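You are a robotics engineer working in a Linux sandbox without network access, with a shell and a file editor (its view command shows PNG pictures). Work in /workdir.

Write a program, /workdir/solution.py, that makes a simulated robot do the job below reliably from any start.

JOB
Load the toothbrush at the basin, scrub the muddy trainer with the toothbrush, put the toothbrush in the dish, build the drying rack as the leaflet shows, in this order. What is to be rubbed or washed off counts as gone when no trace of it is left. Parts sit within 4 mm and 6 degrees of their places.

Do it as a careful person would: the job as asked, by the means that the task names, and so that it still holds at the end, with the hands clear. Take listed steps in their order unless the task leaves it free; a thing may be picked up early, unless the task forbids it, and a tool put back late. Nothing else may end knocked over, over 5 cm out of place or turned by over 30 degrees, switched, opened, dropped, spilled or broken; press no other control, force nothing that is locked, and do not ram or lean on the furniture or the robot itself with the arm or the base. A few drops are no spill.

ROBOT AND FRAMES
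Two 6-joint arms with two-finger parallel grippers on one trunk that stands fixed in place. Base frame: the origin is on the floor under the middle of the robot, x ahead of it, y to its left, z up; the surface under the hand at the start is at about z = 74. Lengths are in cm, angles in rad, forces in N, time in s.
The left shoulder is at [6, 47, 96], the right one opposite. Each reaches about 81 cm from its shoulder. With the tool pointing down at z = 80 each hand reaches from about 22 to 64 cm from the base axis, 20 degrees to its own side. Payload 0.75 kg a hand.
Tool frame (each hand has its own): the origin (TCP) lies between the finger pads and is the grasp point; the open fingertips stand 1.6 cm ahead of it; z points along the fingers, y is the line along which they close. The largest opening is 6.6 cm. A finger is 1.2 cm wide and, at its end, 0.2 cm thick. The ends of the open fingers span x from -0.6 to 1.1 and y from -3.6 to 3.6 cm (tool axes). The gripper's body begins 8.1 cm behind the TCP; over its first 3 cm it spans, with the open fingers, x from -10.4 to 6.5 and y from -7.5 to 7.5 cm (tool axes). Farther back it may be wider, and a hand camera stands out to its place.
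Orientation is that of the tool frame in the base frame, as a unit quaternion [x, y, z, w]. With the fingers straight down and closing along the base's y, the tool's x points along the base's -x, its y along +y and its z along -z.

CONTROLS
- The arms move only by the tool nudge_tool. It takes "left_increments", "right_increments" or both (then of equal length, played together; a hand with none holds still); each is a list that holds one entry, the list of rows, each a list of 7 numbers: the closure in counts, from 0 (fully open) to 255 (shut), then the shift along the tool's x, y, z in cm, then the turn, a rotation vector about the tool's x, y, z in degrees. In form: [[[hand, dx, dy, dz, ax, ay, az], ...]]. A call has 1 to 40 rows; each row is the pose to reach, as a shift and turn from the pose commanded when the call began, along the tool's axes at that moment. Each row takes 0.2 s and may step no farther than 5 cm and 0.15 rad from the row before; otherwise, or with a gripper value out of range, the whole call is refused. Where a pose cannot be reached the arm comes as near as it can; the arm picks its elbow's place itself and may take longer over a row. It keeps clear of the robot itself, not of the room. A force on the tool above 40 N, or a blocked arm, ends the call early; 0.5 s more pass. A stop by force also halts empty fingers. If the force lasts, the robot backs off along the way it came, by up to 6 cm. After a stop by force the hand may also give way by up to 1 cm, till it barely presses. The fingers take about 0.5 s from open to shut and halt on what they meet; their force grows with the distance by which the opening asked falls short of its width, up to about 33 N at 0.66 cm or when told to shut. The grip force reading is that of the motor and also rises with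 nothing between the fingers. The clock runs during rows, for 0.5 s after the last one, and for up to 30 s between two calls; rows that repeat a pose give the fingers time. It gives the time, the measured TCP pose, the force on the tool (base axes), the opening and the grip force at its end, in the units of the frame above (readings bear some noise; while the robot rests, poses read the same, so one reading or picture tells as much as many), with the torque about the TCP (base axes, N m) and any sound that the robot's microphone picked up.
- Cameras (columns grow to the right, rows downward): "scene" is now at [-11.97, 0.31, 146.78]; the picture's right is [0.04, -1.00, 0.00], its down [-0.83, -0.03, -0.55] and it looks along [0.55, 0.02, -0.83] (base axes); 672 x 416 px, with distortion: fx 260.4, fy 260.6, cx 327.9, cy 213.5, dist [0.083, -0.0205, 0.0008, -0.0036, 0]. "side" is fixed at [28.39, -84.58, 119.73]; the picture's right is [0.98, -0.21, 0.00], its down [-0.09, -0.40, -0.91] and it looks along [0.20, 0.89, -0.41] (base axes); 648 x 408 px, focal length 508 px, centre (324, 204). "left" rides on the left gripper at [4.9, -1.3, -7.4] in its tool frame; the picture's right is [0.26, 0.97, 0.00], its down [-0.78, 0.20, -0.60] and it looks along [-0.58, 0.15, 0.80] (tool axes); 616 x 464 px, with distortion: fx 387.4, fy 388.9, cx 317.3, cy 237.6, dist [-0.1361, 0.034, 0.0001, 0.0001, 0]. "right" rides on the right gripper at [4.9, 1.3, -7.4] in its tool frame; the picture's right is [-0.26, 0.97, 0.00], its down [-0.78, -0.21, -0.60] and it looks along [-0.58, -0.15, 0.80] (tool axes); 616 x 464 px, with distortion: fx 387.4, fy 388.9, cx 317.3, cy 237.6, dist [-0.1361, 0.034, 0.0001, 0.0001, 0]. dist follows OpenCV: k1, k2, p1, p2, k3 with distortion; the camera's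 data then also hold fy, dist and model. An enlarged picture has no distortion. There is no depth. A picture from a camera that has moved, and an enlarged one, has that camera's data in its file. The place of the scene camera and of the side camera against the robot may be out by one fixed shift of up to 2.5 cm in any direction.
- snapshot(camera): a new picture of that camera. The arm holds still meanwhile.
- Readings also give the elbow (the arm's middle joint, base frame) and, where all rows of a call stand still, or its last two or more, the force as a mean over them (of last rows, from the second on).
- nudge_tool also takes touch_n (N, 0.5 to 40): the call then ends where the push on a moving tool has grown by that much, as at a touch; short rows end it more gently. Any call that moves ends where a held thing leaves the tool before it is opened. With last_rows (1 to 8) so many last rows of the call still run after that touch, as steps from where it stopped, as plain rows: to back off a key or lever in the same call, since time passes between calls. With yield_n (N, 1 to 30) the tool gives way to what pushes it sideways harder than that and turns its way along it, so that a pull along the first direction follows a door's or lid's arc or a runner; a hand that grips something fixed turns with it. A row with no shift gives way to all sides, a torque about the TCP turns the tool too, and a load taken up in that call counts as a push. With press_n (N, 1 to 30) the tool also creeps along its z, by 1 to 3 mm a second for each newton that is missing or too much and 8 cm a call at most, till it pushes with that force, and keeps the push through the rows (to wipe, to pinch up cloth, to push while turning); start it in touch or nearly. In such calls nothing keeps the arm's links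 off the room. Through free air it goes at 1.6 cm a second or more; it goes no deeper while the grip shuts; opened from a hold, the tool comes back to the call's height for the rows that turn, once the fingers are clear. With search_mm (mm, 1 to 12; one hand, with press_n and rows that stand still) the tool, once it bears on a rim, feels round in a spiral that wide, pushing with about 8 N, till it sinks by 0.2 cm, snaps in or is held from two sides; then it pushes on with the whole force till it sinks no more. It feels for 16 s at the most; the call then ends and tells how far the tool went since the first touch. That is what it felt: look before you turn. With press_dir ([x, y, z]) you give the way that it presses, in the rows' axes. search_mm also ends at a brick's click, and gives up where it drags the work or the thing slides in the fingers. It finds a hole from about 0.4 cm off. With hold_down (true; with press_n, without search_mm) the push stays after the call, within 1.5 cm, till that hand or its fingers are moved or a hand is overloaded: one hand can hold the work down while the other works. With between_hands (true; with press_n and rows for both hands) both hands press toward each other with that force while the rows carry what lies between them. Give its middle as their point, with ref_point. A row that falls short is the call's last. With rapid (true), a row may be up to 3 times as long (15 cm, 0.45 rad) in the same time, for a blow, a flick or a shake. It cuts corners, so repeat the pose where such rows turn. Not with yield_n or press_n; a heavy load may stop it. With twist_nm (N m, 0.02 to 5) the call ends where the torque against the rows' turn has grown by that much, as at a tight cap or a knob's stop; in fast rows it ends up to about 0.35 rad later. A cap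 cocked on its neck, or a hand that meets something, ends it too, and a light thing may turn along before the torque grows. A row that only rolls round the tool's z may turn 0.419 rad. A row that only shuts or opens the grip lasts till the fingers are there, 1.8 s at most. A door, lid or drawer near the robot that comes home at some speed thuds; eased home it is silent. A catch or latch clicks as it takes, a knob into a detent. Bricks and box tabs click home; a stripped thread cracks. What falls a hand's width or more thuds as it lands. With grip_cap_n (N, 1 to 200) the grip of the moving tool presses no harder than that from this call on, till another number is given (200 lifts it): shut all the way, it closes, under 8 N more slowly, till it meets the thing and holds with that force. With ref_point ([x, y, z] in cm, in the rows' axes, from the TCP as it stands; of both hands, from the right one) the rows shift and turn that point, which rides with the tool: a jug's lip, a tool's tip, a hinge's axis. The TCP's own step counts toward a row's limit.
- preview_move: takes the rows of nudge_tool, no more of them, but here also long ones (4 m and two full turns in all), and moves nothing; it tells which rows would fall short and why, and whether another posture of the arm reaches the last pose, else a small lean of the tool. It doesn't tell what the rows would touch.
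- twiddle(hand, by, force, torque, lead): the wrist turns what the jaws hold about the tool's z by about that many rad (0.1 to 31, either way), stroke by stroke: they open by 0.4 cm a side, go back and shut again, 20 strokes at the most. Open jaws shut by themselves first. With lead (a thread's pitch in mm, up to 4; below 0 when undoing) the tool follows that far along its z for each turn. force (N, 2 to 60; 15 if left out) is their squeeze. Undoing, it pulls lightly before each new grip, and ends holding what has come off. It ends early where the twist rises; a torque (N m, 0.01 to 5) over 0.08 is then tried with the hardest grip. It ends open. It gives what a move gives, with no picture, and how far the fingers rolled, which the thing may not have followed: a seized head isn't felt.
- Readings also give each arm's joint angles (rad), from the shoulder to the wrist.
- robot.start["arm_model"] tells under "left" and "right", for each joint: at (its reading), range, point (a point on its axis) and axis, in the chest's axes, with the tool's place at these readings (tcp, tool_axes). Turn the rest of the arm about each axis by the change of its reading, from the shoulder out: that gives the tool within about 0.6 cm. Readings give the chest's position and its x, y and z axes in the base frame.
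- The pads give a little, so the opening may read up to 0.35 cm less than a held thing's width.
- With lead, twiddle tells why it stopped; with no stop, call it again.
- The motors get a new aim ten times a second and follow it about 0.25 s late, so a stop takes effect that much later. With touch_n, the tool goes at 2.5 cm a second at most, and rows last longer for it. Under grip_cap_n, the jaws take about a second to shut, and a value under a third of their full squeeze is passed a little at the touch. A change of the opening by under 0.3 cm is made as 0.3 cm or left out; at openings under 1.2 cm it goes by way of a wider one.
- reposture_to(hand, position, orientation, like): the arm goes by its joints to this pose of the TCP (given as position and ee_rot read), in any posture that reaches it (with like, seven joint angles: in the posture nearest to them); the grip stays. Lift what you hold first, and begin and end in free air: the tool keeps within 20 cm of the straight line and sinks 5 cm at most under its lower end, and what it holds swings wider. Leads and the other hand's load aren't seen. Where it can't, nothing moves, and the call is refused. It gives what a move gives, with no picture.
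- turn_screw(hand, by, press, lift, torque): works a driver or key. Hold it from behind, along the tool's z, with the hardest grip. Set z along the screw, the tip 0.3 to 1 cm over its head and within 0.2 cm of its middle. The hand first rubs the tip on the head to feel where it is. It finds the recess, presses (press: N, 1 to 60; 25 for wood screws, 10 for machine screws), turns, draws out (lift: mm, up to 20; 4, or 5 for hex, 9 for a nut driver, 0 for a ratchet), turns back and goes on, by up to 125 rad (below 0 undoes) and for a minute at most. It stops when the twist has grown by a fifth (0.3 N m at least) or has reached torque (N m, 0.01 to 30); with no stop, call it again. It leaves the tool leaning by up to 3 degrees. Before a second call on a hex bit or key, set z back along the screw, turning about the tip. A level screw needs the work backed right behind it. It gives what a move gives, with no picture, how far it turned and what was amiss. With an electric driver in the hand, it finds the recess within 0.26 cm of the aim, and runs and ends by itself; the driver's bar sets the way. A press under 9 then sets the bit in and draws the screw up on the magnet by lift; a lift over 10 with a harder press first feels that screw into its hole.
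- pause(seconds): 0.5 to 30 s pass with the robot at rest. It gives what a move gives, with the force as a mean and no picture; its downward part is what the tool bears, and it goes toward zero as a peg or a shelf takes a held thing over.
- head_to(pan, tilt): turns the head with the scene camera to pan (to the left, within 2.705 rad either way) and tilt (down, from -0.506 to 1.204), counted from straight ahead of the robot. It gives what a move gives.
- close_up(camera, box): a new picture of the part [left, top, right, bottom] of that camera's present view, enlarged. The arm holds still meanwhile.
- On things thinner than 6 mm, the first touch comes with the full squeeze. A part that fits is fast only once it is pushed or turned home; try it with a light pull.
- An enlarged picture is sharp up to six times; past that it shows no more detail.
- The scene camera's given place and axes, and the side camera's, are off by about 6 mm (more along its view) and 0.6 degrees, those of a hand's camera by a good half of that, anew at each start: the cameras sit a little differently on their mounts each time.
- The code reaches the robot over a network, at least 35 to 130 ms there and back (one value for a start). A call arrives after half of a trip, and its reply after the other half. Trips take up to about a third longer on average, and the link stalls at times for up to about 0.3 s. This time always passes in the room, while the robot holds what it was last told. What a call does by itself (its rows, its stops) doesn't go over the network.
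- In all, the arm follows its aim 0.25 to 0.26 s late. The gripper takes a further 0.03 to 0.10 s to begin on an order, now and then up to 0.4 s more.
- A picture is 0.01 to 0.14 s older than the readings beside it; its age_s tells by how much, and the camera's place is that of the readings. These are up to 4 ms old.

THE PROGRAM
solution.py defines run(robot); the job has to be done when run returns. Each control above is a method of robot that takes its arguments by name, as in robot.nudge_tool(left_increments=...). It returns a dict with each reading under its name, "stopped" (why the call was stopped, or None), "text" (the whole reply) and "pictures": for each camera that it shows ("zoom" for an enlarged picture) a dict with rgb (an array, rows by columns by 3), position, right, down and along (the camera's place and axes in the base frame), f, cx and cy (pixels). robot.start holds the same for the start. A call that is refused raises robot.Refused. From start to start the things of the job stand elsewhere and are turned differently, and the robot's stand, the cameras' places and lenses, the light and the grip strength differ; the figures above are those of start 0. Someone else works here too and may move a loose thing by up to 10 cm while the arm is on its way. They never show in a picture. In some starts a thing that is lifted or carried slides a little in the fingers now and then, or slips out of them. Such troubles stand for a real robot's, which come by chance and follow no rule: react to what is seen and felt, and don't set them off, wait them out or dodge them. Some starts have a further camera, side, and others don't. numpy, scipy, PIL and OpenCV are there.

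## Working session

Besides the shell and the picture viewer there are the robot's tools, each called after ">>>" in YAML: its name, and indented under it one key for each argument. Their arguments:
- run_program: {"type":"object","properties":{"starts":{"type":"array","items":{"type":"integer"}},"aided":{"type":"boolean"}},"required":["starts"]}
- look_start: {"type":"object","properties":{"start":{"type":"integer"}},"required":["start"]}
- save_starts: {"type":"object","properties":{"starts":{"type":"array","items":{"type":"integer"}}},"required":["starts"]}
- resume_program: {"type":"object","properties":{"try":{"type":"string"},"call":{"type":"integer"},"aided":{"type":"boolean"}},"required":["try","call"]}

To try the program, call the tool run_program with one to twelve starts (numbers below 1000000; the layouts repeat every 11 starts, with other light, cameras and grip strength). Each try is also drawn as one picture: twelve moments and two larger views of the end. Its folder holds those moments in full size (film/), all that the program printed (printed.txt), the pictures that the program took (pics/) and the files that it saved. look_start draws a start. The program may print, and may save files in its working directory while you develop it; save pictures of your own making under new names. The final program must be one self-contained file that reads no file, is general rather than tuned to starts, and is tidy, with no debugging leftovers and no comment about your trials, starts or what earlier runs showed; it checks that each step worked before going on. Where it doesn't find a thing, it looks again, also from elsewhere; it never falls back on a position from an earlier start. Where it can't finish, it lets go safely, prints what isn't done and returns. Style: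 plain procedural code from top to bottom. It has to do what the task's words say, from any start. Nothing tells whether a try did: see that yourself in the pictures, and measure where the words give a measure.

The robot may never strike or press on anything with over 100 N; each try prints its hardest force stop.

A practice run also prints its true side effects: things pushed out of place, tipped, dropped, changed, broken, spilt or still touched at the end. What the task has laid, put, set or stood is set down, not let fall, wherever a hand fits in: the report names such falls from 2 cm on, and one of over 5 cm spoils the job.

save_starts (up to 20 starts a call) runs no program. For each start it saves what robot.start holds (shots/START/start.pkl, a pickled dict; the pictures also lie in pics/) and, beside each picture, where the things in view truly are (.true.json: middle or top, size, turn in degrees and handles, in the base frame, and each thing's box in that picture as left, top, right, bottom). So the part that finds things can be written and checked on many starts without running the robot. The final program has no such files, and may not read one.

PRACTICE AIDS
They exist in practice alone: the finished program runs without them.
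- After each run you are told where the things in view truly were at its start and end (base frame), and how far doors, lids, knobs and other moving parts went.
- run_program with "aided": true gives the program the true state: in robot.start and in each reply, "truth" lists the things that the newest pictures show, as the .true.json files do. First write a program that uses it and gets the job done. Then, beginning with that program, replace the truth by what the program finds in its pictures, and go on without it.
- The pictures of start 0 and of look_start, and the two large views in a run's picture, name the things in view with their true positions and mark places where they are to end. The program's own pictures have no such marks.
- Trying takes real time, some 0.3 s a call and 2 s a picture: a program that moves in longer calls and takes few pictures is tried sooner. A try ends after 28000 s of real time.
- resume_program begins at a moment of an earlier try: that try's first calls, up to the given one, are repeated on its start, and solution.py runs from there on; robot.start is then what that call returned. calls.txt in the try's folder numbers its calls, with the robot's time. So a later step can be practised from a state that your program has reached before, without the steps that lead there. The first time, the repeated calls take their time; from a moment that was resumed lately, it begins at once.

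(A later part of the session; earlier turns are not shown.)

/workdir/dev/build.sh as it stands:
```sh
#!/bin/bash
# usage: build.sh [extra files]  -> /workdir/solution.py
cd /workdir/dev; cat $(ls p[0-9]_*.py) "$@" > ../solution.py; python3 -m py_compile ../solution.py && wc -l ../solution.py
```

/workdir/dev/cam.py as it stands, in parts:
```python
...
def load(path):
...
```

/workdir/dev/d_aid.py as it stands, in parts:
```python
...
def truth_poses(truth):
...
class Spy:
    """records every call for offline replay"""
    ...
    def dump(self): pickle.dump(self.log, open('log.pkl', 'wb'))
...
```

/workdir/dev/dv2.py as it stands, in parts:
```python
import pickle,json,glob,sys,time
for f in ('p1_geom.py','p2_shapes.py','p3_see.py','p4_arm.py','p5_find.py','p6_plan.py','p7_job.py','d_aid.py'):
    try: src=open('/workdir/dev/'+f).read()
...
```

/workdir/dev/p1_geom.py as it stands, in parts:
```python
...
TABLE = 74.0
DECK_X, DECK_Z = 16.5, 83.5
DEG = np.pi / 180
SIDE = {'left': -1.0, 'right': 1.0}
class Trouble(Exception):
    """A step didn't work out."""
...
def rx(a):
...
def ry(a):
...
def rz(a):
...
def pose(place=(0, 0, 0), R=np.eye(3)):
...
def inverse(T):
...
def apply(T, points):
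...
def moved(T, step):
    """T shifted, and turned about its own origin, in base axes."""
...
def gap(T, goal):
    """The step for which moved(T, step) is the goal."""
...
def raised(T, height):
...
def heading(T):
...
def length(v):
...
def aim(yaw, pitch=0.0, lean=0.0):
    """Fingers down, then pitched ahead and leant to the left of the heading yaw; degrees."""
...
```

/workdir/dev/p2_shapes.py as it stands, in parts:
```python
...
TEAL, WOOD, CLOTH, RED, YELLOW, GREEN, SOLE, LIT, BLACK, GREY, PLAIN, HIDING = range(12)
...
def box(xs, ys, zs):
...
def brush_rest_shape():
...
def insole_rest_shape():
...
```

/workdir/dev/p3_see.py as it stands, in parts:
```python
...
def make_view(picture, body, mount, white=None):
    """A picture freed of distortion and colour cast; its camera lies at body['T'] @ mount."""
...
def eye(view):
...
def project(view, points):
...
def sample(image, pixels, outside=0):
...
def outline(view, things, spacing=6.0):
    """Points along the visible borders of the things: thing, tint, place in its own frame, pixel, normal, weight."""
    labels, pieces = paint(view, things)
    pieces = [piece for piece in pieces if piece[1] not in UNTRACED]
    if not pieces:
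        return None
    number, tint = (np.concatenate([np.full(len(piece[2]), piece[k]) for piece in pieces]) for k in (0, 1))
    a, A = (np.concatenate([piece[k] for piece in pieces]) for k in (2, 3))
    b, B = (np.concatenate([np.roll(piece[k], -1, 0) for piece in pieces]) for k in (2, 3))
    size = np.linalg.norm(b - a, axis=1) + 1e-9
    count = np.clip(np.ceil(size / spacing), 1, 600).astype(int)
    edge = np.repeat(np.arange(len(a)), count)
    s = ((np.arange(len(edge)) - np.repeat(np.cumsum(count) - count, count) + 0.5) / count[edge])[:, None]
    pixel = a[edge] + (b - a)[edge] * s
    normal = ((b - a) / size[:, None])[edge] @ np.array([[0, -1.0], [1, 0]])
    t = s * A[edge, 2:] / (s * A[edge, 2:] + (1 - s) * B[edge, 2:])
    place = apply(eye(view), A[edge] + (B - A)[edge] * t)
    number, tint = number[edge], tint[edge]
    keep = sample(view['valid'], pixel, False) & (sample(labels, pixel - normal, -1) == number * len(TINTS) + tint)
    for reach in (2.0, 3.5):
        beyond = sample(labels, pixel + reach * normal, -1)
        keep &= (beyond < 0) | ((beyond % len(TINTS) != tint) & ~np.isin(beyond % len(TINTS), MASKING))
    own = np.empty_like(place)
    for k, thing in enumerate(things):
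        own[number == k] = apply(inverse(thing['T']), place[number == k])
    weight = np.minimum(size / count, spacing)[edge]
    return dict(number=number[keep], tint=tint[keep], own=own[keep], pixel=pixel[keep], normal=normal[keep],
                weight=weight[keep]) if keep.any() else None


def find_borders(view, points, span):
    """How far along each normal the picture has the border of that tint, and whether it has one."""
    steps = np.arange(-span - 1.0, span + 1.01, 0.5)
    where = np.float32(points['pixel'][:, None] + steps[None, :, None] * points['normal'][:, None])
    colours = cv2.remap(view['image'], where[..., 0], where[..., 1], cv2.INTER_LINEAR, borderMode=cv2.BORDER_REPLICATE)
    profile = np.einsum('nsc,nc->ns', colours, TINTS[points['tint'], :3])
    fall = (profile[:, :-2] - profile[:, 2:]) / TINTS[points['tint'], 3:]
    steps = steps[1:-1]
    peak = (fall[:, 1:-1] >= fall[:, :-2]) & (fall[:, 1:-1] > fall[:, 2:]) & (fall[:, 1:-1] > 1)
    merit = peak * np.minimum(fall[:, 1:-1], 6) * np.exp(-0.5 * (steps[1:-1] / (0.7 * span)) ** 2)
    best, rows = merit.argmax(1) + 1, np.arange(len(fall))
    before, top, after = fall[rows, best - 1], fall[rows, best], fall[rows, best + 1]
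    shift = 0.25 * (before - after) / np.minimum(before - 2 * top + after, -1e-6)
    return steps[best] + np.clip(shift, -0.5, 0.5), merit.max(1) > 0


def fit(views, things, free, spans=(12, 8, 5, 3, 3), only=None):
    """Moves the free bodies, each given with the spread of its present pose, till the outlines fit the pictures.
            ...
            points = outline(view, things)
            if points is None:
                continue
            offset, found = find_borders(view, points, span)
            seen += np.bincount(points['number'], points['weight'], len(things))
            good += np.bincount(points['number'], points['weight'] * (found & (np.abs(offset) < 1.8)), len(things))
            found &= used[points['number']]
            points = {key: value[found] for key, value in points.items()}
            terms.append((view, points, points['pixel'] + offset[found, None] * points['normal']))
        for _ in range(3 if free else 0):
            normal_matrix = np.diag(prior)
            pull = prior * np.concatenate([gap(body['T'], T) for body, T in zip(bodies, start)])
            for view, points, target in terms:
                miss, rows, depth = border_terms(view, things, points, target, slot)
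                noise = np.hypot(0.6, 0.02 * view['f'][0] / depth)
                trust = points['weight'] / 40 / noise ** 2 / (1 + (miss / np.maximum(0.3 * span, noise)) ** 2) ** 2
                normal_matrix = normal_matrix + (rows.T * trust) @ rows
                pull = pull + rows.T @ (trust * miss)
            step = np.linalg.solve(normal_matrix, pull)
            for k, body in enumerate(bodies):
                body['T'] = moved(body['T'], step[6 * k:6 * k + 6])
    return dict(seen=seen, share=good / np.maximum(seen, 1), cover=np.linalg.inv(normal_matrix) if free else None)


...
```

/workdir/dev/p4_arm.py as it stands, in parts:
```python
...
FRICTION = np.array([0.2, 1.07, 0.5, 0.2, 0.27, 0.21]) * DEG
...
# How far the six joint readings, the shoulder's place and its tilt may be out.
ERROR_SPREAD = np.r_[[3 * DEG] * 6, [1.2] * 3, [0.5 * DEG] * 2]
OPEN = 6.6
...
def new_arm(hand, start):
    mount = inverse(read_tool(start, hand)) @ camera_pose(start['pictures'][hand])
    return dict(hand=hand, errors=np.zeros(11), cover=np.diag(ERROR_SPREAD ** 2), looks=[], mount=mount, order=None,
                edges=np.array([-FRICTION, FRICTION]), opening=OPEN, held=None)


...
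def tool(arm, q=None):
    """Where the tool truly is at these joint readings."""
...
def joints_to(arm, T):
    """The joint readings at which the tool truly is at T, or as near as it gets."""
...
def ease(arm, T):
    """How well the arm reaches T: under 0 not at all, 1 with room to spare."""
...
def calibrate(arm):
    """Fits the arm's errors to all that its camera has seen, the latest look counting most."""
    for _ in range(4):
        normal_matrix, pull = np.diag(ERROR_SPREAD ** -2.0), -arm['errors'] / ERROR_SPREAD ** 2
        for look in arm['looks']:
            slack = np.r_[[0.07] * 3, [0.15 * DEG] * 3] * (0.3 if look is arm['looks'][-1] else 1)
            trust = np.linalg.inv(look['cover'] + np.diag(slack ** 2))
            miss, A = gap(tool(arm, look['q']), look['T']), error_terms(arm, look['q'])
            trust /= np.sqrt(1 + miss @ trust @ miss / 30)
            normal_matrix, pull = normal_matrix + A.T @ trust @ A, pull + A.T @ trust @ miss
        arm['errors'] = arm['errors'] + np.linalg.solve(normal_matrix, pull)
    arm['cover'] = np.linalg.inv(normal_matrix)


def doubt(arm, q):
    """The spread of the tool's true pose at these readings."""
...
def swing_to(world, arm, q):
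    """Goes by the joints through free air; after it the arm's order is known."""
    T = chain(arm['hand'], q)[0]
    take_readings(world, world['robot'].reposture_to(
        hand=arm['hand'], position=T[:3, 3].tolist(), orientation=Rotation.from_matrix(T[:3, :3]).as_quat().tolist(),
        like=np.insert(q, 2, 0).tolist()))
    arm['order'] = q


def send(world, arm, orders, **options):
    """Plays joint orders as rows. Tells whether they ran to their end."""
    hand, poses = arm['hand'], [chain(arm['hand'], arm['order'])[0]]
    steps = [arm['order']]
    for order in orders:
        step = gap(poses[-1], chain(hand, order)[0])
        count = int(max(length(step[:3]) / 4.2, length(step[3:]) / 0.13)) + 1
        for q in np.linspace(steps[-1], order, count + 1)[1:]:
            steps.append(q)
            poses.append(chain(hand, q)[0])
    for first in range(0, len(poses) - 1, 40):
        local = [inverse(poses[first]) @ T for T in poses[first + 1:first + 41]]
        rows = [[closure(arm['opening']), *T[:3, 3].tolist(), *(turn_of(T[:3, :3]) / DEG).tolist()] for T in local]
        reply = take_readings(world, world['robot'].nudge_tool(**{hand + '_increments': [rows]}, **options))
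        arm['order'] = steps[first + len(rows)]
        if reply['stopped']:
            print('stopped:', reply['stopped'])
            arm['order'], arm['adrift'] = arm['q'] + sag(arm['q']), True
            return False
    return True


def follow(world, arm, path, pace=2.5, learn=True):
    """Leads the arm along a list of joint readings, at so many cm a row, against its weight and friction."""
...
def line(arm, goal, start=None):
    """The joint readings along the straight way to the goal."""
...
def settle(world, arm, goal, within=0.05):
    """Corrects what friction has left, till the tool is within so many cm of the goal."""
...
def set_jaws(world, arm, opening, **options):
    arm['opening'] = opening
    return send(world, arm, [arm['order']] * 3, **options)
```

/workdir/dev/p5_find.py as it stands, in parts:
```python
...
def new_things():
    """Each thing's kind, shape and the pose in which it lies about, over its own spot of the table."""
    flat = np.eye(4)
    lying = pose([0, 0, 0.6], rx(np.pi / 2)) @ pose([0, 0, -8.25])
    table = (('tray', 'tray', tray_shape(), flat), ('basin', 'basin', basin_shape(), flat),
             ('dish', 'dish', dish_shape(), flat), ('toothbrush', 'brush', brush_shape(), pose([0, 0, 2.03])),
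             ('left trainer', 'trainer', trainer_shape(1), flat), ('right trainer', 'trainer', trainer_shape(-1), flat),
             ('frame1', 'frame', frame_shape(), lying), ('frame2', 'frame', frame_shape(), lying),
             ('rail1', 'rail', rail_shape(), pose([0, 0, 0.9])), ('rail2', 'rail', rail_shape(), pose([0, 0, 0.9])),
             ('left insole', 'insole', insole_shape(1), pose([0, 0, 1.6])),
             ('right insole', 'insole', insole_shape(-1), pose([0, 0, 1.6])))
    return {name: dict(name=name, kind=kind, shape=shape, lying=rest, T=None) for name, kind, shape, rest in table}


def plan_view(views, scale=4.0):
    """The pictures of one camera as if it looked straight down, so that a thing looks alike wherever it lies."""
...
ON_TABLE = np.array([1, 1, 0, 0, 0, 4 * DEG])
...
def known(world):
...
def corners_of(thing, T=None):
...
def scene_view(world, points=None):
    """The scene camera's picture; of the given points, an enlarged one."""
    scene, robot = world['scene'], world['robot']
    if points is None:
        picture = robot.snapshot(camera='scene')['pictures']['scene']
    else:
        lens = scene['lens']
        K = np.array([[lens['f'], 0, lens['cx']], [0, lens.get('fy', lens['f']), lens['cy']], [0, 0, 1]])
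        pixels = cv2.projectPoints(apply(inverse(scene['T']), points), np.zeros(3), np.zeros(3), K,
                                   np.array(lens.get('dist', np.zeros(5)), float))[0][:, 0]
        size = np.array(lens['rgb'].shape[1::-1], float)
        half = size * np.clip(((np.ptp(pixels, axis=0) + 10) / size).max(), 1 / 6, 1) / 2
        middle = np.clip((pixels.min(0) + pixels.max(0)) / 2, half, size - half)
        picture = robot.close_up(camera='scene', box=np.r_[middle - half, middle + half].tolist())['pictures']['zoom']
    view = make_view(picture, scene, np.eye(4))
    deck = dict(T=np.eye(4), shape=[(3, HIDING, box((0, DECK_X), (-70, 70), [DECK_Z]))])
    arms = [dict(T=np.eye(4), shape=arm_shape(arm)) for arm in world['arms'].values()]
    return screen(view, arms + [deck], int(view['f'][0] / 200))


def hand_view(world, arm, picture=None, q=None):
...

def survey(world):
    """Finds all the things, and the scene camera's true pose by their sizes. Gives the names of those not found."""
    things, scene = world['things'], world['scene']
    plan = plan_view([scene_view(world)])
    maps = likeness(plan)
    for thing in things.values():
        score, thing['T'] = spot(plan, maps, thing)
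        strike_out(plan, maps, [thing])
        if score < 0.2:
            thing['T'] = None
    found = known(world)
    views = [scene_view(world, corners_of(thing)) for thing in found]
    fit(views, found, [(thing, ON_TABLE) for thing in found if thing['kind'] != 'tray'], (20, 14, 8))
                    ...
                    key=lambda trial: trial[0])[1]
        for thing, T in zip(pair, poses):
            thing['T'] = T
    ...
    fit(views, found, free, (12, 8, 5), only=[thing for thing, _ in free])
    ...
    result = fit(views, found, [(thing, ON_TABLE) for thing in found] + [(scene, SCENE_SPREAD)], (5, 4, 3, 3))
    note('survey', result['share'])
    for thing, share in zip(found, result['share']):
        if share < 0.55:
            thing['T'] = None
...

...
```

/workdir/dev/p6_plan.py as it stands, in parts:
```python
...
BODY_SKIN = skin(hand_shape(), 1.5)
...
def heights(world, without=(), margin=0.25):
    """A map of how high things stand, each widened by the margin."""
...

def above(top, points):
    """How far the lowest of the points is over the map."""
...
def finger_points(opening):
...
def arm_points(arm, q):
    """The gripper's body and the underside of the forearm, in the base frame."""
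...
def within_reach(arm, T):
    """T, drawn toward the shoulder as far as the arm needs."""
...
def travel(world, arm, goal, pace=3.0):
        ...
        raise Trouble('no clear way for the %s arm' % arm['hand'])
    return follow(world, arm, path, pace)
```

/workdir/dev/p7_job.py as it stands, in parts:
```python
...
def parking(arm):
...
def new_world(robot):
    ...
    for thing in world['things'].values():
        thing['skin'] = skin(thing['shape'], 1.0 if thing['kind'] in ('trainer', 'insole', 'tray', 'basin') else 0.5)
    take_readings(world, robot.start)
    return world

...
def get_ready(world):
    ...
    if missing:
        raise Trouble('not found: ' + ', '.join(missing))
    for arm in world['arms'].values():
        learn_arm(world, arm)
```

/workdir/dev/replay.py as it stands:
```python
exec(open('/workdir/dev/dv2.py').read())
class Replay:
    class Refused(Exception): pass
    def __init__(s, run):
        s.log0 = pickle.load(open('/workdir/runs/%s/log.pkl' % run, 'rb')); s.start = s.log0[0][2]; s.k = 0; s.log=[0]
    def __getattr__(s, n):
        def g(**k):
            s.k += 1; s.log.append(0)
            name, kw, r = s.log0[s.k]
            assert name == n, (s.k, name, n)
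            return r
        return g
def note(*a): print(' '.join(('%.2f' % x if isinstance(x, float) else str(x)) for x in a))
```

View /workdir/m.png

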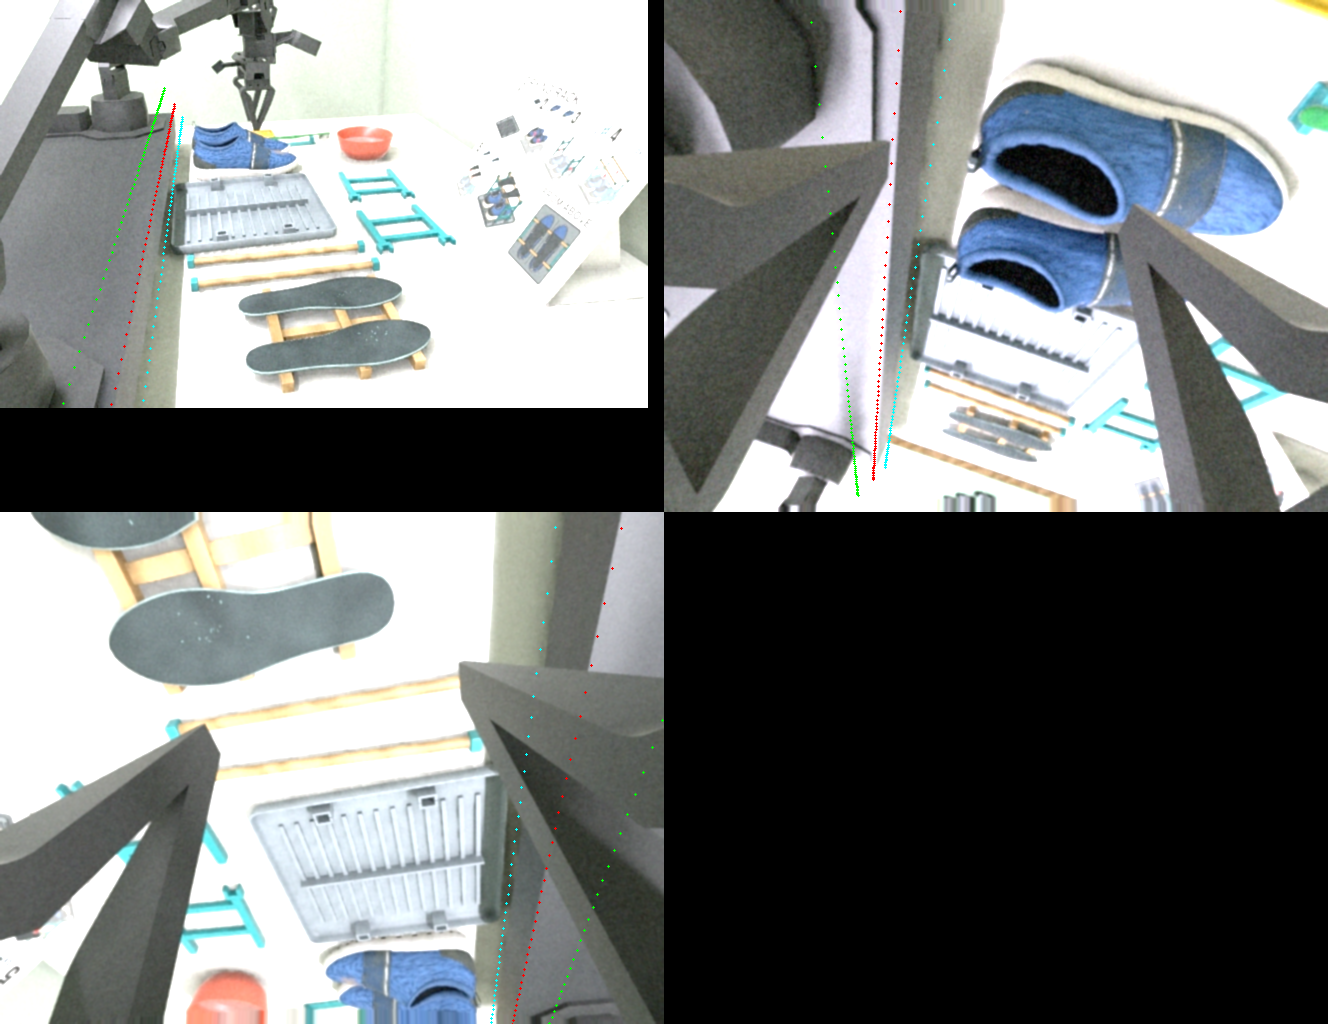

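```bash
cd /workdir/dev; python3 - <<'EOF'
import re
def sub(f,a,b,n=1):
    s=open(f).read(); assert a in s,(f,a); open(f,'w').write(s.replace(a,b,n))
sub('p1_geom.py','DECK_X, DECK_Z = 16.5, 83.5','DECK_X, DECK_Z = 17.7, 83.5')
sub('p4_arm.py','[1.2] * 3, [0.5 * DEG] * 2]','[1.5] * 3, [0.5 * DEG] * 2]')
# near borders are searched more widely
sub('p3_see.py',"""    weight = np.minimum(size / count, spacing)[edge]
    return dict(number=number[keep], tint=tint[keep], own=own[keep], pixel=pixel[keep], normal=normal[keep],
                weight=weight[keep]) if keep.any() else None""","""    points = dict(number=number, tint=tint, own=own, pixel=pixel, normal=normal,
                  weight=np.minimum(size / count, spacing)[edge],
                  stride=np.maximum(view['f'][0] / (A[edge] + (B - A)[edge] * t)[:, 2] / 18, 1))
    return {key: value[keep] for key, value in points.items()} if keep.any() else None""")
sub('p3_see.py','''"""Points along the visible borders of the things: thing, tint, place in its own frame, pixel, normal, weight."""''',
 '''"""Points along the visible borders of the things. Near ones have a stride of more than a pixel."""''')
sub('p3_see.py','''"""How far along each normal the picture has''','''"""How many strides along each normal the picture has''')
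sub('p3_see.py',"steps[None, :, None] * points['normal'][:, None])","np.outer(points['stride'], steps)[..., None] * points['normal'][:, None])")
sub('p3_see.py',"points['pixel'] + offset[found, None] * points['normal']))","points['pixel'] + (offset[found] * points['stride'])[:, None] * points['normal']))")
sub('p3_see.py',"""                trust = points['weight'] / 40 / noise ** 2 / (1 + (miss / np.maximum(0.3 * span, noise)) ** 2) ** 2""",
"""                doubtful = miss / np.maximum(0.3 * span * points['stride'], noise)
                trust = points['weight'] / 40 / noise ** 2 / (1 + doubtful ** 2) ** 2""")
sub('p5_find.py',"""    view = make_view(picture, scene, np.eye(4))
    deck = dict(T=np.eye(4), shape=[(3, HIDING, box((0, DECK_X), (-70, 70), [DECK_Z]))])""","""    view = make_view(picture, scene, np.eye(4))
    deck = dict(T=np.eye(4), shape=[(3, HIDING, box((0, DECK_X + 0.4), (-70, 70), [DECK_Z]))])""")
sub('p5_find.py','''def survey(world):
    """Finds all the things, and the scene camera's true pose by their sizes. Gives the names of those not found."""
    things, scene = world['things'], world['scene']
    plan = plan_view([scene_view(world)])
''','''def line_up(world, view):
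    """Shifts the scene camera, and all that it has found, so that the deck's dark edge is seen where it is."""
    xs = DECK_X + np.arange(-5, 5, 0.1)
    pixels = project(view, box(xs, range(-40, 41, 2), [DECK_Z])).reshape(len(xs), -1, 2)
    light = ndimage.gaussian_filter1d(np.median(sample(view['image'].mean(-1), pixels), axis=1), 2)
    for body in [world['scene']] + known(world):
        body['T'] = moved(body['T'], [DECK_X - xs[np.diff(light).argmax()], 0, 0])


def survey(world):
    """Finds all the things, and the scene camera's true pose by their sizes. Gives the names of those not found."""
    things, scene = world['things'], world['scene']
    line_up(world, scene_view(world))
    whole = scene_view(world)
    plan = plan_view([whole])
''')
sub('p5_find.py',"""    note('survey', result['share'])
""","""    note('survey', result['share'])
    line_up(world, whole)
""")
EOF
cat > r2.py <<'EOF'
exec(open('/workdir/dev/replay.py').read())
for run in ('010_start0','010_start5','010_start8'):
    R=Replay(run); R.log0.insert(3,R.log0[3]); world=new_world(R)
    for arm in world['arms'].values(): swing_to(world, arm, joints_to(arm, parking(arm)))
    print(survey(world))
    t=json.load(open('/workdir/shots/%s/pics/000_scene.true.json'%run[9:])); P=truth_poses(t if isinstance(t,list) else t['things'])
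    d=np.array([gap(P[n],world['things'][n]['T']) for n in ('tray','basin','left trainer','right trainer')])
    print(run,'gauge',d[:,:2].ravel())
EOF
python3 r2.py | grep -v refit
```

```text
survey [1.   0.94 0.98 0.96 0.95 0.94 0.93 1.   0.98 1.   1.   1.  ]
[]
010_start0 gauge [-0.06 -0.74 -0.1  -0.61  0.03 -0.72  0.   -0.68]
survey [1.   0.85 0.98 0.96 0.93 0.96 0.96 0.94 0.99 1.   1.   1.  ]
[]
010_start5 gauge [-0.1   0.1   0.25 -0.31  0.39  0.08  0.34  0.12]
survey [1.   0.89 0.98 0.99 0.99 0.95 0.99 1.   0.98 0.99 1.   1.  ]
[]
010_start8 gauge [-0.01 -0.03 -0.05 -0.03  0.04 -0.06  0.07 -0.04]
```

```bash
cd /workdir/dev; git init -q . 2>/dev/null; mv p7_job.py p7_ready.py
cat > dv2.tmp <<'EOF'
import pickle,json,glob,sys,time
for f in sorted(glob.glob('/workdir/dev/p[0-9]_*.py'))+['/workdir/dev/d_aid.py']:
    exec(compile(open(f).read(),f,'exec'))
EOF
tail -n +6 dv2.py >> dv2.tmp; mv dv2.tmp dv2.py
cat > p8_grasp.py <<'EOF'


# ---------------------------------------------------------------- choosing grasps

def pointing_at(place, R, opening, depth):
    """The tool turned as R, pointing at the place, with its open fingers reaching so deep below it."""
    lowest = (finger_points(opening) @ R[2]).min()
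    return pose(np.array(place) - R[:, 2] * (lowest + depth) / R[2, 2], R)


def grasps_of(thing):
    """Ways to take the thing: the tool's pose in its frame, the opening, the width held and what speaks against it."""
    kind, found = thing['kind'], []

    def add(place, R, opening, depth, width, cost, final=True):
        G = inverse(thing['lying']) @ pointing_at(apply(thing['lying'], place), R, opening, depth)
        found.append(dict(G=G, opening=opening, width=width, cost=cost, final=final))

    for yaw in (0, 180):
        for pitch in range(-55, 56, 5):
            slant = (pitch / 50) ** 2
            if kind == 'brush':
                for x in range(-6, 1):
                    add((x, 0, 0.35), aim(yaw, pitch), 3.2, 1.25, 1.15, 0.3 * slant - 0.1 * x)
            elif kind == 'rail' and abs(pitch) <= 45:
                for y, lean in box((-7, -3.5, 0, 3.5, 7), (-15, 0, 15), [0])[:, :2]:
                    add((0, y, 0), aim(yaw + 90, pitch, lean), 2.8, 0.75, 1.2,
                        0.4 * slant + (y / 8) ** 2 + abs(lean) / 40)
            elif kind == 'insole' and abs(pitch) <= 45:
                add((-2, thing['side'] * 0.2, 0.2), aim(yaw, pitch), OPEN, 1.3, 5.3, 0.6 * slant)
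            elif kind == 'trainer' and abs(pitch) <= 40:
                for wall, lean in box((-1, 1), (0, 10, 20), [0])[:, :2]:
                    R = rx(wall * lean * DEG) @ aim(yaw, pitch)
                    add((-4.2, wall * 2.45, 7.0), R, 3.2, 1.7, 0.6, 0.6 * slant + abs(lean - 10) / 50)
            elif kind == 'frame':
                for x in (-3, 0, 3):
                    add((x, 0, 12.2), aim(yaw + 90, 0) if not pitch else ry(pitch * DEG) @ aim(yaw), 3.2, 0.45, 1.4, 0)
                    found.pop()
                    add((x, 0, 12.2), aim(yaw, pitch), 3.2, 0.45, 1.4, 0.8 * slant + abs(x) / 5)
                    add((x, 0, 5.2), aim(yaw, pitch), 3.2, 0.45, 1.4, 0.4 * slant + abs(x) / 10, False)
                for x, lean in box((-6, 6), (-15, 0, 15), [0])[:, :2]:
                    add((x, 0, 8.7), aim(yaw + 90, pitch, lean), 3.2, 0.45, 1.4, 0.4 * slant + 0.5 + abs(lean) / 20, False)
    tree = cKDTree(thing['skin'])
    return [grasp for grasp in found if tree.query(apply(grasp['G'], BODY_SKIN))[0].min() > 1.2]


def comfort(arm, T, opening, top):
    """How well the arm gets down to T with this opening, by reach and room: under 0 not at all, 1 at best."""
    reach = min(ease(arm, T), ease(arm, raised(T, 3)) + 0.15)
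    if reach <= 0:
        return -1.0
    if above(top, apply(T, finger_points(opening))) < 0.05:
        return -1.0
    return min(reach / 0.6, (above(top, arm_points(arm, joints_to(arm, T))) - 0.3) / 1.5, 1.0)


def worth(comforts, grasp):
    return -np.inf if min(comforts) <= 0 else -sum((1 - value) ** 2 for value in comforts) - grasp['cost']


def holds(world, thing, T, top, among=None):
    """The arms and grasps that can take or leave the thing at T, with their comfort."""
    among = among or [(arm, grasp) for arm in world['arms'].values() for grasp in thing['grasps']]
    rated = [(arm, grasp, comfort(arm, T @ grasp['G'], grasp['opening'], top)) for arm, grasp, *_ in among]
    return sorted([hold for hold in rated if hold[2] > 0], key=lambda hold: -worth(hold[2:], hold[1]))


def best_between(world, thing, options, T, top):
    """Of the holds at one end of a move, the best that also serves at its other end T: worth, arm, grasp."""
    rated = [(worth([value, comfort(arm, T @ grasp['G'], grasp['opening'], top)], grasp), arm, grasp)
             for arm, grasp, value in options]
    return max(rated, key=lambda option: option[0], default=(-np.inf, None, None))


def stopovers(world, thing, goal):
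    """Free places where the thing can be left on its way, to be taken anew."""
    if thing['kind'] == 'insole':
        tray = world['things']['tray']['T']
        places = [tray @ pose([0, y, (inverse(tray) @ goal)[2, 3]]) for y in np.arange(-6.0, 6.1, 1.5)]
        top = heights(world, [thing] + [world['things'][name] for name in ('rail1', 'rail2')], 1.5)
    else:
        lying = pose(R=thing['T'][:3, :3]) if thing['kind'] == 'brush' else thing['lying']
        level = TABLE + (0.65 if thing['kind'] == 'brush' else 0)
        yaws = (-20, 0, 20) if thing['kind'] == 'trainer' else range(0, 360, 30)
        places = [pose([x, y, level], rz(yaw * DEG)) @ lying
                  for x in range(30, 60, 4) for y in range(-48, 49, 4) for yaw in yaws]
        if thing['kind'] == 'trainer':
            tray = world['things']['tray']['T']
            places += [tray @ pose([0, y, (inverse(tray) @ goal)[2, 3]]) for y in (-5.6, 5.6)]
        top = heights(world, [thing] + [world['things']['tray']] * (thing['kind'] == 'trainer'), 2.0)
    return [T for T in places if above(top, apply(T, thing['skin'])) > -0.3
            and apply(T, thing['skin'])[:, 0].min() > DECK_X + 3]


def next_move(world, thing, goals):
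    """The arm and the grasp with which to take the thing, and the pose to bring it to: a goal or a stopover."""
    top = heights(world, [thing])
    here = holds(world, thing, thing['T'], top)
    final = [hold for hold in here if hold[1]['final']]
    best = max([(*best_between(world, thing, final, goal, top), goal) for goal in goals], key=lambda move: move[0])
    if best[0] < -0.9:
        among = [(arm, grasp) for arm in world['arms'].values() for grasp in thing['grasps'] if grasp['final']]
        there = [hold for goal in goals for hold in some_of(holds(world, thing, goal, top, among), 6)]
        for T in stopovers(world, thing, goals[0]):
            second = best_between(world, thing, there, T, top)[0] - 0.6 - length(gap(thing['T'], T)[:3]) / 200
            if second > best[0]:
                first, arm, grasp = best_between(world, thing, some_of(here, 12), T, top)
                best = max(best, (0.5 * first + second, arm, grasp, T), key=lambda move: move[0])
    note('move', thing['name'], best[0])
    if best[0] == -np.inf:
        raise Trouble("no arm can bring the %s to its place" % thing['name'])
    return best[1:]


def some_of(options, count):
    """For each arm, so many of the holds, spread over the better ones."""
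    chosen = []
    for hand in SIDE:
        own = [hold for hold in options if hold[0]['hand'] == hand][:4 * count]
        chosen += own[::len(own) // count + 1]
    return chosen
EOF
python3 - <<'EOF'
def sub(f,a,b,n=1):
    s=open(f).read(); assert a in s,(f,a); open(f,'w').write(s.replace(a,b,n))
sub('p8_grasp.py',"""                    add((x, 0, 12.2), aim(yaw + 90, 0) if not pitch else ry(pitch * DEG) @ aim(yaw), 3.2, 0.45, 1.4, 0)
                    found.pop()
""","")
sub('p5_find.py',"return {name: dict(name=name, kind=kind, shape=shape, lying=rest, T=None) for name, kind, shape, rest in table}",
"""return {name: dict(name=name, kind=kind, shape=shape, lying=rest, side=-1 if 'right' in name else 1, T=None)
            for name, kind, shape, rest in table}""")
sub('p7_ready.py',"""else 0.5)
""","""else 0.5)
        thing['grasps'] = grasps_of(thing)
""")
sub('p7_ready.py',"""        raise Trouble('not found: ' + ', '.join(missing))
""","""        raise Trouble('not found: ' + ', '.join(missing))
    for thing in world['things'].values():
        add_rest(world, thing)
""")
sub('p6_plan.py','''def above(top''','''def add_rest(world, thing):
    """A toothbrush or insole that lies raised lies on its rest, which has to be kept clear of."""
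    if thing['kind'] == 'brush' and thing['T'][2, 3] > TABLE + 1.6:
        T, shape = thing['T'] @ pose([-1.92, 0, -2.03]), brush_rest_shape()
    elif thing['kind'] == 'insole' and thing['T'][2, 3] > TABLE + 1:
        T, shape = thing['T'] @ pose([1.7, -5.7 * thing['side'], -1.6]), insole_rest_shape()
    else:
        return
    world['fixtures'] += [apply(T, piece[2]) for piece in shape]


def above(top''')
EOF
cat > p9_job.py <<'EOF'


# ---------------------------------------------------------------- the job

def places(world, kind):
    """Where the leaflet puts the parts of a kind: for each place, the poses that are alike there."""
    tray, half = world['things']['tray']['T'], pose(R=rz(np.pi))
    if kind == 'trainer':
        return [[tray @ pose([0, y, 0.82])] for y in (-5.6, 5.6)]
    if kind == 'frame':
        return [[tray @ pose([0, y, 0.4]), tray @ pose([0, y, 0.4]) @ half] for y in (-13.2, 13.2)]
    if kind == 'rail':
        return [[tray @ pose([x, 0, 16.0]), tray @ pose([x, 0, 16.0]) @ half] for x in (6, -6)]
    return [[tray @ pose([0, y, 16.6])] for y in (5.6, -5.6)]
EOF
cat > lay.py <<'EOF'
exec(open('/workdir/dev/replay.py').read())
def layout(s):
    st=pickle.load(open('/workdir/shots/%d/start.pkl'%s,'rb')); P={}
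    tr=[]
    for c in ('scene','side','left','right'):
        try: t=json.load(open('/workdir/shots/%d/pics/000_%s.true.json'%(s,c)))
        except FileNotFoundError: continue
        tr+=t if isinstance(t,list) else t['things']
    P=truth_poses(tr)
    if 'dish' not in P: P['dish']=pose({0:[34.3,61.7,74],8:[33,53,74]}[s])
    class R: start=st
    w=new_world(R)
    for n,t in w['things'].items():
        t['T']=P[n]
        if t['kind']=='frame' and (t['T'][:3,:3]@inverse(t['lying'])[:3,:3])[2,2]<0: t['T']=t['T']@pose(R=rz(np.pi))
        add_rest(w,t)
    for a in w['arms'].values(): a['q']=joints_to(a,parking(a)); a['order']=a['q']
    return w
def describe(thing,g):
    G=thing['lying']@g['G']; z=G[:3,2]
    return 'at %s z %s cost %.2f'%(np.round(g['G'][:3,3],1),np.round(z,2),g['cost'])
EOF
cat > t_plan.py <<'EOF'
exec(open('/workdir/dev/lay.py').read())
note=lambda *a: print('%.2f'%a[-1],end=' ')
for s in map(int,sys.argv[1:]):
    w=layout(s); th=w['things']; print('== layout',s)
    fr=sorted(['frame1','frame2'],key=lambda n:th[n]['T'][1,3]); ra=sorted(['rail1','rail2'],key=lambda n:-th[n]['T'][1,3])
    for kind,names in (('trainer',['right trainer','left trainer']),('frame',fr),('rail',ra),('insole',['left insole','right insole'])):
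        for n,goals in zip(names,places(w,kind)):
            for k in range(3):
                t0=time.time()
                try: arm,g,T=next_move(w,th[n],goals)
                except Trouble as e: print(e); th[n]['T']=goals[0]; break
                done=any(T is x for x in goals); th[n]['T']=T
                print(n,arm['hand'],describe(th[n],g),'' if done else 'VIA %s %d'%(T[:3,3].round(0),heading(T)/DEG),'%.0fs'%(time.time()-t0))
                if done: break
EOF
python3 t_plan.py 0 3 5
```

```text
== layout 0
-0.00 right trainer left at [-4.2 -2.4  7.2] z [ 0.   -0.17 -0.98] cost 0.00  0s
-0.00 left trainer left at [-4.2 -2.4  7.2] z [ 0.   -0.17 -0.98] cost 0.00  0s
-1.53 frame2 right at [-4.   1.2 12.2] z [ 0.64  0.   -0.77] cost 1.11 VIA [ 62. -41.  75.] -30 1s
-0.00 frame2 right at [ 0.   1.2 12.2] z [ 0.  0. -1.] cost 0.00  0s
-0.65 frame1 left at [-0.6  1.3 12.2] z [ 0.42  0.   -0.91] cost 0.20  0s
-0.52 rail1 right at [-0.4 -0.7  1.3] z [ 0.26  0.48 -0.84] cost 0.52  0s
-0.07 rail2 right at [-0.  -0.4  1. ] z [ 0.    0.34 -0.94] cost 0.06  0s
-0.86 left insole right at [-2.1  0.2  0.4] z [ 0.42 -0.   -0.91] cost 0.15 VIA [34.  5. 91.] 1 0s
-0.00 left insole left at [-2.   0.2  0.5] z [ 0.  0. -1.] cost 0.00  0s
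-0.29 right insole right at [-2.1 -0.2  0.3] z [ 0.57 -0.   -0.82] cost 0.29  0s
== layout 3
-0.01 right trainer left at [-4.2 -2.4  7.2] z [ 0.09 -0.17 -0.98] cost 0.01  0s
-0.00 left trainer left at [-4.2 -2.4  7.2] z [ 0.   -0.17 -0.98] cost 0.00  0s
-2.52 frame2 right at [-3.7  1.3 12.2] z [ 0.5   0.   -0.87] cost 0.89  1s
-1.81 frame1 left at [-6.4  1.5  8.3] z [ 0.26 -0.25 -0.93] cost 1.29 VIA [57. 28. 75.] -120 1s
-0.00 frame1 left at [ 0.   1.2 12.2] z [ 0.  0. -1.] cost 0.00  0s
-0.33 rail1 right at [0.  0.9 0.9] z [-0.   -0.71 -0.71] cost 0.32  0s
-0.06 rail2 right at [-0.  -0.4  1. ] z [ 0.    0.34 -0.94] cost 0.06  0s
-1.12 left insole right at [-2.1  0.2  0.5] z [ 0.17 -0.   -0.98] cost 0.02 VIA [43. -2. 91.] 0 0s
-0.15 left insole left at [-2.1  0.2  0.4] z [ 0.42 -0.   -0.91] cost 0.15  0s
-0.23 right insole right at [-2.1 -0.2  0.6] z [ 0.17  0.   -0.98] cost 0.02  0s
== layout 5
-0.65 right trainer left at [-4.2 -2.4  7.2] z [ 0.   -0.17 -0.98] cost 0.00 VIA [34.  4. 74.] 20 0s
-0.00 right trainer right at [-4.2 -2.4  7.2] z [ 0.   -0.17 -0.98] cost 0.00  0s
-0.01 left trainer left at [-4.2 -2.4  7.2] z [ 0.09 -0.17 -0.98] cost 0.01  0s
-0.08 frame2 right at [-0.3  1.3 12.2] z [ 0.26  0.   -0.97] cost 0.07  0s
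-1.58 frame1 left at [-6.5  1.5  7.4] z [ 0.26 -0.62 -0.74] cost 1.51 VIA [54. 23. 75.] -30 1s
-0.00 frame1 left at [ 0.   1.2 12.2] z [ 0.  0. -1.] cost 0.00  0s
-0.52 rail1 right at [-0.3 -0.6  1. ] z [ 0.26  0.48 -0.84] cost 0.52  0s
-0.00 rail2 right at [0.  0.  0.8] z [ 0.  0. -1.] cost 0.00  1s
-0.00 left insole right at [-2.   0.2  0.5] z [ 0.  0. -1.] cost 0.00  0s
-0.00 right insole right at [-2.  -0.2  0.5] z [ 0.  0. -1.] cost 0.00  0s
```

```bash
cd /workdir/dev; python3 - <<'EOF'
def sub(f,a,b,n=1):
    s=open(f).read(); assert a in s,(f,a); open(f,'w').write(s.replace(a,b,n))
s=open('p8_grasp.py').read()
a=s.index("def stopovers"); b=s.index("def next_move")
s=s[:a]+'''def stopovers(world, thing, goal):
    """Free places where the thing can be left on its way, to be taken anew: on the rack, else on the table."""
    things, kind, found = world['things'], thing['kind'], []
    if kind in ('trainer', 'insole'):
        tray = things['tray']['T']
        top = heights(world, [other for other in things.values() if other is thing or other['kind'] != kind], 1.0)
        found += [(tray @ pose([0, y, goal[2, 3] - TABLE]), top)
                  for y in ((-5.6, 5.6) if kind == 'trainer' else np.arange(-6.0, 6.1, 1.5))]
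    if kind != 'insole':
        lying = pose([0, 0, 0.6], thing['T'][:3, :3]) if kind == 'brush' else thing['lying']
        top = heights(world, [thing], 2.0)
        found += [(pose([x, y, TABLE], rz(yaw * DEG)) @ lying, top) for x in range(30, 60, 4) for y in range(-48, 49, 4)
                  for yaw in ((-20, 0, 20) if kind == 'trainer' else range(0, 360, 30))]
    return [T for T, top in found if above(top, apply(T, thing['skin'])) > -0.3]


'''+s[b:]
open('p8_grasp.py','w').write(s)
sub('p4_arm.py',"""        for look in arm['looks']:
            slack = np.r_[[0.07] * 3, [0.15 * DEG] * 3] * (0.3 if look is arm['looks'][-1] else 1)""","""        for age, look in enumerate(arm['looks'][::-1]):
            slack = np.r_[[0.07] * 3, [0.15 * DEG] * 3] * (1 + age / 10 if age else 0.2)""")
sub('p4_arm.py',"edges=np.array([-FRICTION, FRICTION]), opening=OPEN, held=None)","edges=np.array([-FRICTION, FRICTION]), opening=OPEN, held=None, adrift=False)")
sub('p4_arm.py',"    arm['order'] = q\n\n\ndef send","    arm['order'], arm['adrift'] = q, False\n\n\ndef send")
sub('p4_arm.py',"print('stopped:', reply['stopped'])","note('stopped:', reply['stopped'])")
sub('p4_arm.py',"[arm['order']] * 3, **options)","[arm['order']] * 2, **options)")
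sub('p6_plan.py',"""    return follow(world, arm, path, pace)
""","""    return follow(world, arm, path, pace)


def glide(world, arm, goal, pace=1.5, learn=True):
    return follow(world, arm, line(arm, within_reach(arm, goal)), pace, learn)
""")
EOF
mv p9_job.py pa_job.py; sed -i 's/p\[0-9\]_/p[0-9a-z]_/' build.sh dv2.py
cat > p9_carry.py <<'EOF'


# ---------------------------------------------------------------- taking and leaving

LOOSE = np.r_[[0.5] * 3, [5 * DEG] * 3]
SQUEEZE = dict(insole=8)


def look(world, arm, thing, spread=LOOSE, spans=(20, 12, 8, 5, 3, 3)):
    """Fits the hand and the thing to the hand's picture and an enlarged one of the scene. Tells if it is there."""
    views = [hand_view(world, arm), scene_view(world, corners_of(thing))]
    body, before = views[0]['body'], thing['T']
    things = [thing] + [other for other in known(world) if other is not thing]
    unsure = np.hypot(doubt(arm, arm['q']), np.r_[[0.1] * 3, [0.2 * DEG] * 3])
    result = fit(views, things, [(body, unsure), (thing, spread)], spans)
    note('look', thing['name'], 'hand', gap(tool(arm), body['T']) * U, 'thing', gap(before, thing['T']) * U, result['share'][0], int(result['seen'][0]), versus(world, thing, views, things))
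    if result['share'][0] < 0.55 or result['seen'][0] < 100:
        thing['T'] = before
        return False
    arm['looks'].append(dict(q=arm['q'], T=body['T'], cover=result['cover'][:6, :6]))
    calibrate(arm)
    if thing is arm['held']:
        arm['grasp'] = inverse(thing['T']) @ tool(arm)
    return True


def park(world, arm):
    travel(world, arm, parking(arm), 4.0)
    if arm['adrift']:
        swing_to(world, arm, joints_to(arm, parking(arm)))


def pick(world, arm, thing, grasp):
    """Takes the thing and lifts it a little. Tells whether the hand has it."""
    goal, arm['opening'] = thing['T'] @ grasp['G'], grasp['opening']
    hover = corners_of(thing)[:, 2].max() + 1.5 - apply(goal, finger_points(grasp['opening']))[:, 2].min()
    travel(world, arm, within_reach(arm, raised(goal, hover)))
    if not look(world, arm, thing, ON_TABLE / 2 + 0.001):
        return False
    goal = thing['T'] @ grasp['G']
    glide(world, arm, raised(goal, hover - 1))
    glide(world, arm, goal, 1.0)
    settle(world, arm, goal, 0.12)
    note('at grasp', gap(tool(arm), goal) * U)
    set_jaws(world, arm, 0, grip_cap_n=SQUEEZE.get(thing['kind'], 200))
    note('width', arm['width'], gap(tool(arm), goal) * U)
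    arm['held'], arm['grasp'] = thing, inverse(thing['T']) @ tool(arm)
    look(world, arm, thing)
    glide(world, arm, raised(tool(arm), 2), 0.7, False)
    note('width', arm['width'])
    return look(world, arm, thing)


def let_go(world, arm, opening):
    arm['held'] = None
    set_jaws(world, arm, opening)


def put(world, arm, goal, grasp):
    """Sets the held thing down at the goal and lifts the hand off it."""
    thing = arm['held']
    travel(world, arm, within_reach(arm, raised(goal @ arm['grasp'], 3)), 2.0)
    look(world, arm, thing)
    glide(world, arm, raised(goal @ arm['grasp'], 0.8), 1.0)
    look(world, arm, thing)
    settle(world, arm, raised(goal @ arm['grasp'], 0.5), 0.1)
    glide(world, arm, raised(goal @ arm['grasp'], -0.15), 0.5, False)
    note('down', gap(thing['T'], goal) * U)
    let_go(world, arm, grasp['opening'])
    glide(world, arm, raised(tool(arm), 6), 1.0, False)
    look(world, arm, thing)
    note('placed', gap(thing['T'], goal) * U)
EOF
cat >> d_aid.py <<'EOF'
U = np.array([1, 1, 1, 57.3, 57.3, 57.3])
LOOKS = []
def versus(world, thing, views, things):
    """saves the overlay and compares with the truth"""
    ims = []
    for v in views:
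        im = np.clip(215 * np.maximum(v['image'], 0) ** .75, 0, 255).astype(np.uint8); im[~v['valid']] //= 2
        p = outline(v, things, 5.0)
        if p is not None:
            off, f = find_borders(v, p, 3)
            for q, o, ff in zip(p['pixel'], off, f): cv2.circle(im, tuple(np.int32(np.rint(q * 8))), 7, (0, 255, 0) if ff and abs(o) < 1.8 else (255, 0, 0), -1, cv2.LINE_AA, 3)
        ims.append(cv2.resize(im, (int(im.shape[1] * 416 / im.shape[0]), 416), interpolation=cv2.INTER_AREA))
    n = world.get('calls', 0) + len(world['robot'].log) - 1
    cv2.imwrite('look_%03d.jpg' % n, np.hstack(ims)[:, :, ::-1])
    return '#%d' % n
def save_world(world, name):
    n = world.get('calls', 0) + len(world['robot'].log) - 1
    pickle.dump(dict({k: v for k, v in world.items() if k != 'robot'}, calls=n), open(name + '.pkl', 'wb'))
    note('saved', name, 'after call', n)
def load_world(robot, run, name):
    world = pickle.load(open('/workdir/runs/%s/%s.pkl' % (run, name), 'rb')); world['robot'] = robot
    fresh = new_things()
    for n, t in world['things'].items(): t['shape'] = fresh[n]['shape']; t['grasps'] = grasps_of(t)
    return world
EOF
cat > t_dev.py <<'EOF'

def bring(world, name, goals):
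    thing = world['things'][name]
    for _ in range(3):
        arm, grasp, T = next_move(world, thing, goals)
        note('==', name, arm['hand'], grasp['G'][:3, 3], grasp['G'][:3, 2])
        if not pick(world, arm, thing, grasp): raise Trouble('pick')
        put(world, arm, T, grasp); park(world, arm)
        if any(T is g for g in goals): return
def run(robot):
    robot = Spy(robot)
    try:
        world = new_world(robot)
        get_ready(world)
        save_world(world, 'ready')
        for n, g in zip(('right trainer', 'left trainer'), places(world, 'trainer')): bring(world, n, g)
        save_world(world, 'trainers')
    except Trouble as e: print('TROUBLE', e)
    finally: robot.dump()
EOF
./build.sh d_aid.py t_dev.py; git add -A . >/dev/null 2>&1; git commit -qm ctx3 2>&1 | tail -1
```

```text
1398 ../solution.py
bash: line 301: git: command not found
```

>>> run_program:
  starts: [0]
  aided: true

```text
start 0: the program ran to its end; ended at 124 s after 102 calls; force stops 0; side effects: none; picture: runs/011_start0/film.png
truly, at the start (base frame, cm): toothbrush middle [51.9, 53.9, 76.0], turned 5.0 degrees; basin middle [67.3, 40.6, 77.0], turned -162.0 degrees; muddy trainer middle [35.5, 33.7, 79.3], turned 3.0 degrees; dish top [34.3, 61.7, 74.4], turned -88.0 degrees; rack tray middle [33.9, 10.9, 75.4], turned -89.0 degrees; side frame middle [63.0, 18.8, 74.6], turned 88.0 degrees; cross rail middle [37.3, -8.7, 74.9], turned -2.0 degrees; side frame middle [61.8, -2.9, 74.6], turned 92.0 degrees; cross rail middle [38.0, -15.4, 74.9], turned 0.0 degrees; washed trainer middle [35.0, 45.5, 79.3], turned 0.0 degrees; left washed insole middle [35.8, -23.7, 75.8], turned 1.0 degrees; right washed insole middle [36.0, -35.5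, 75.8], turned 1.0 degrees; insole ball middle [44.9, -23.7, 75.8], turned to -0.0 degrees (shut -50.0, open 65.0); insole toe middle [50.2, -24.0, 75.8], turned to 0.0 degrees (shut -50.0, open 65.0); brush rest middle [50.0, 53.7, 75.1], turned -85.0 degrees; insole rest middle [42.4, -29.5, 74.8], turned -89.0 degrees
truly, at the end (base frame, cm): toothbrush middle [51.9, 53.9, 76.0], turned 5.0 degrees; basin middle [67.3, 40.6, 77.0], turned -162.0 degrees; muddy trainer middle [33.2, 5.5, 80.2], turned 3.0 degrees; dish top [34.3, 61.7, 74.4], turned -88.0 degrees; rack tray middle [33.9, 10.9, 75.4], turned -89.0 degrees; side frame middle [63.0, 18.8, 74.6], turned 88.0 degrees; cross rail middle [37.3, -8.7, 74.9], turned -2.0 degrees; side frame middle [61.8, -2.9, 74.6], turned 92.0 degrees; cross rail middle [38.0, -15.4, 74.9], turned 0.0 degrees; washed trainer middle [33.6, 16.3, 80.2], turned 2.0 degrees; left washed insole middle [35.8, -23.7, 75.8], turned 1.0 degrees; right washed insole middle [36.0, -35.5, 75.8], turned 1.0 degrees; dish middle [34.3, 61.7, 74.8], turned -88.0 degrees; brush rest middle [50.0, 53.7, 75.1], turned -85.0 degrees
truly, parts that move: insole ball turns from -50 (shut) to 65 (open) degrees: -0 at the start, -0 to -0 on the way, -0 at the end; insole toe turns from -50 (shut) to 65 (open) degrees: 0 at the start, 0 to 0 on the way, 0 at the end; insole ball turns from -50 (shut) to 65 (open) degrees: -0 at the start, -0 to -0 on the way, -0 at the end; insole ball turns from -50 (shut) to 65 (open) degrees: -0 at the start, -0 to -0 on the way, -0 at the end; insole toe turns from -50 (shut) to 65 (open) degrees: 0 at the start, 0 to 0 on the way, 0 at the end; insole toe turns from -50 (shut) to 65 (open) degrees: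 0 at the start, 0 to 0 on the way, 0 at the end
```

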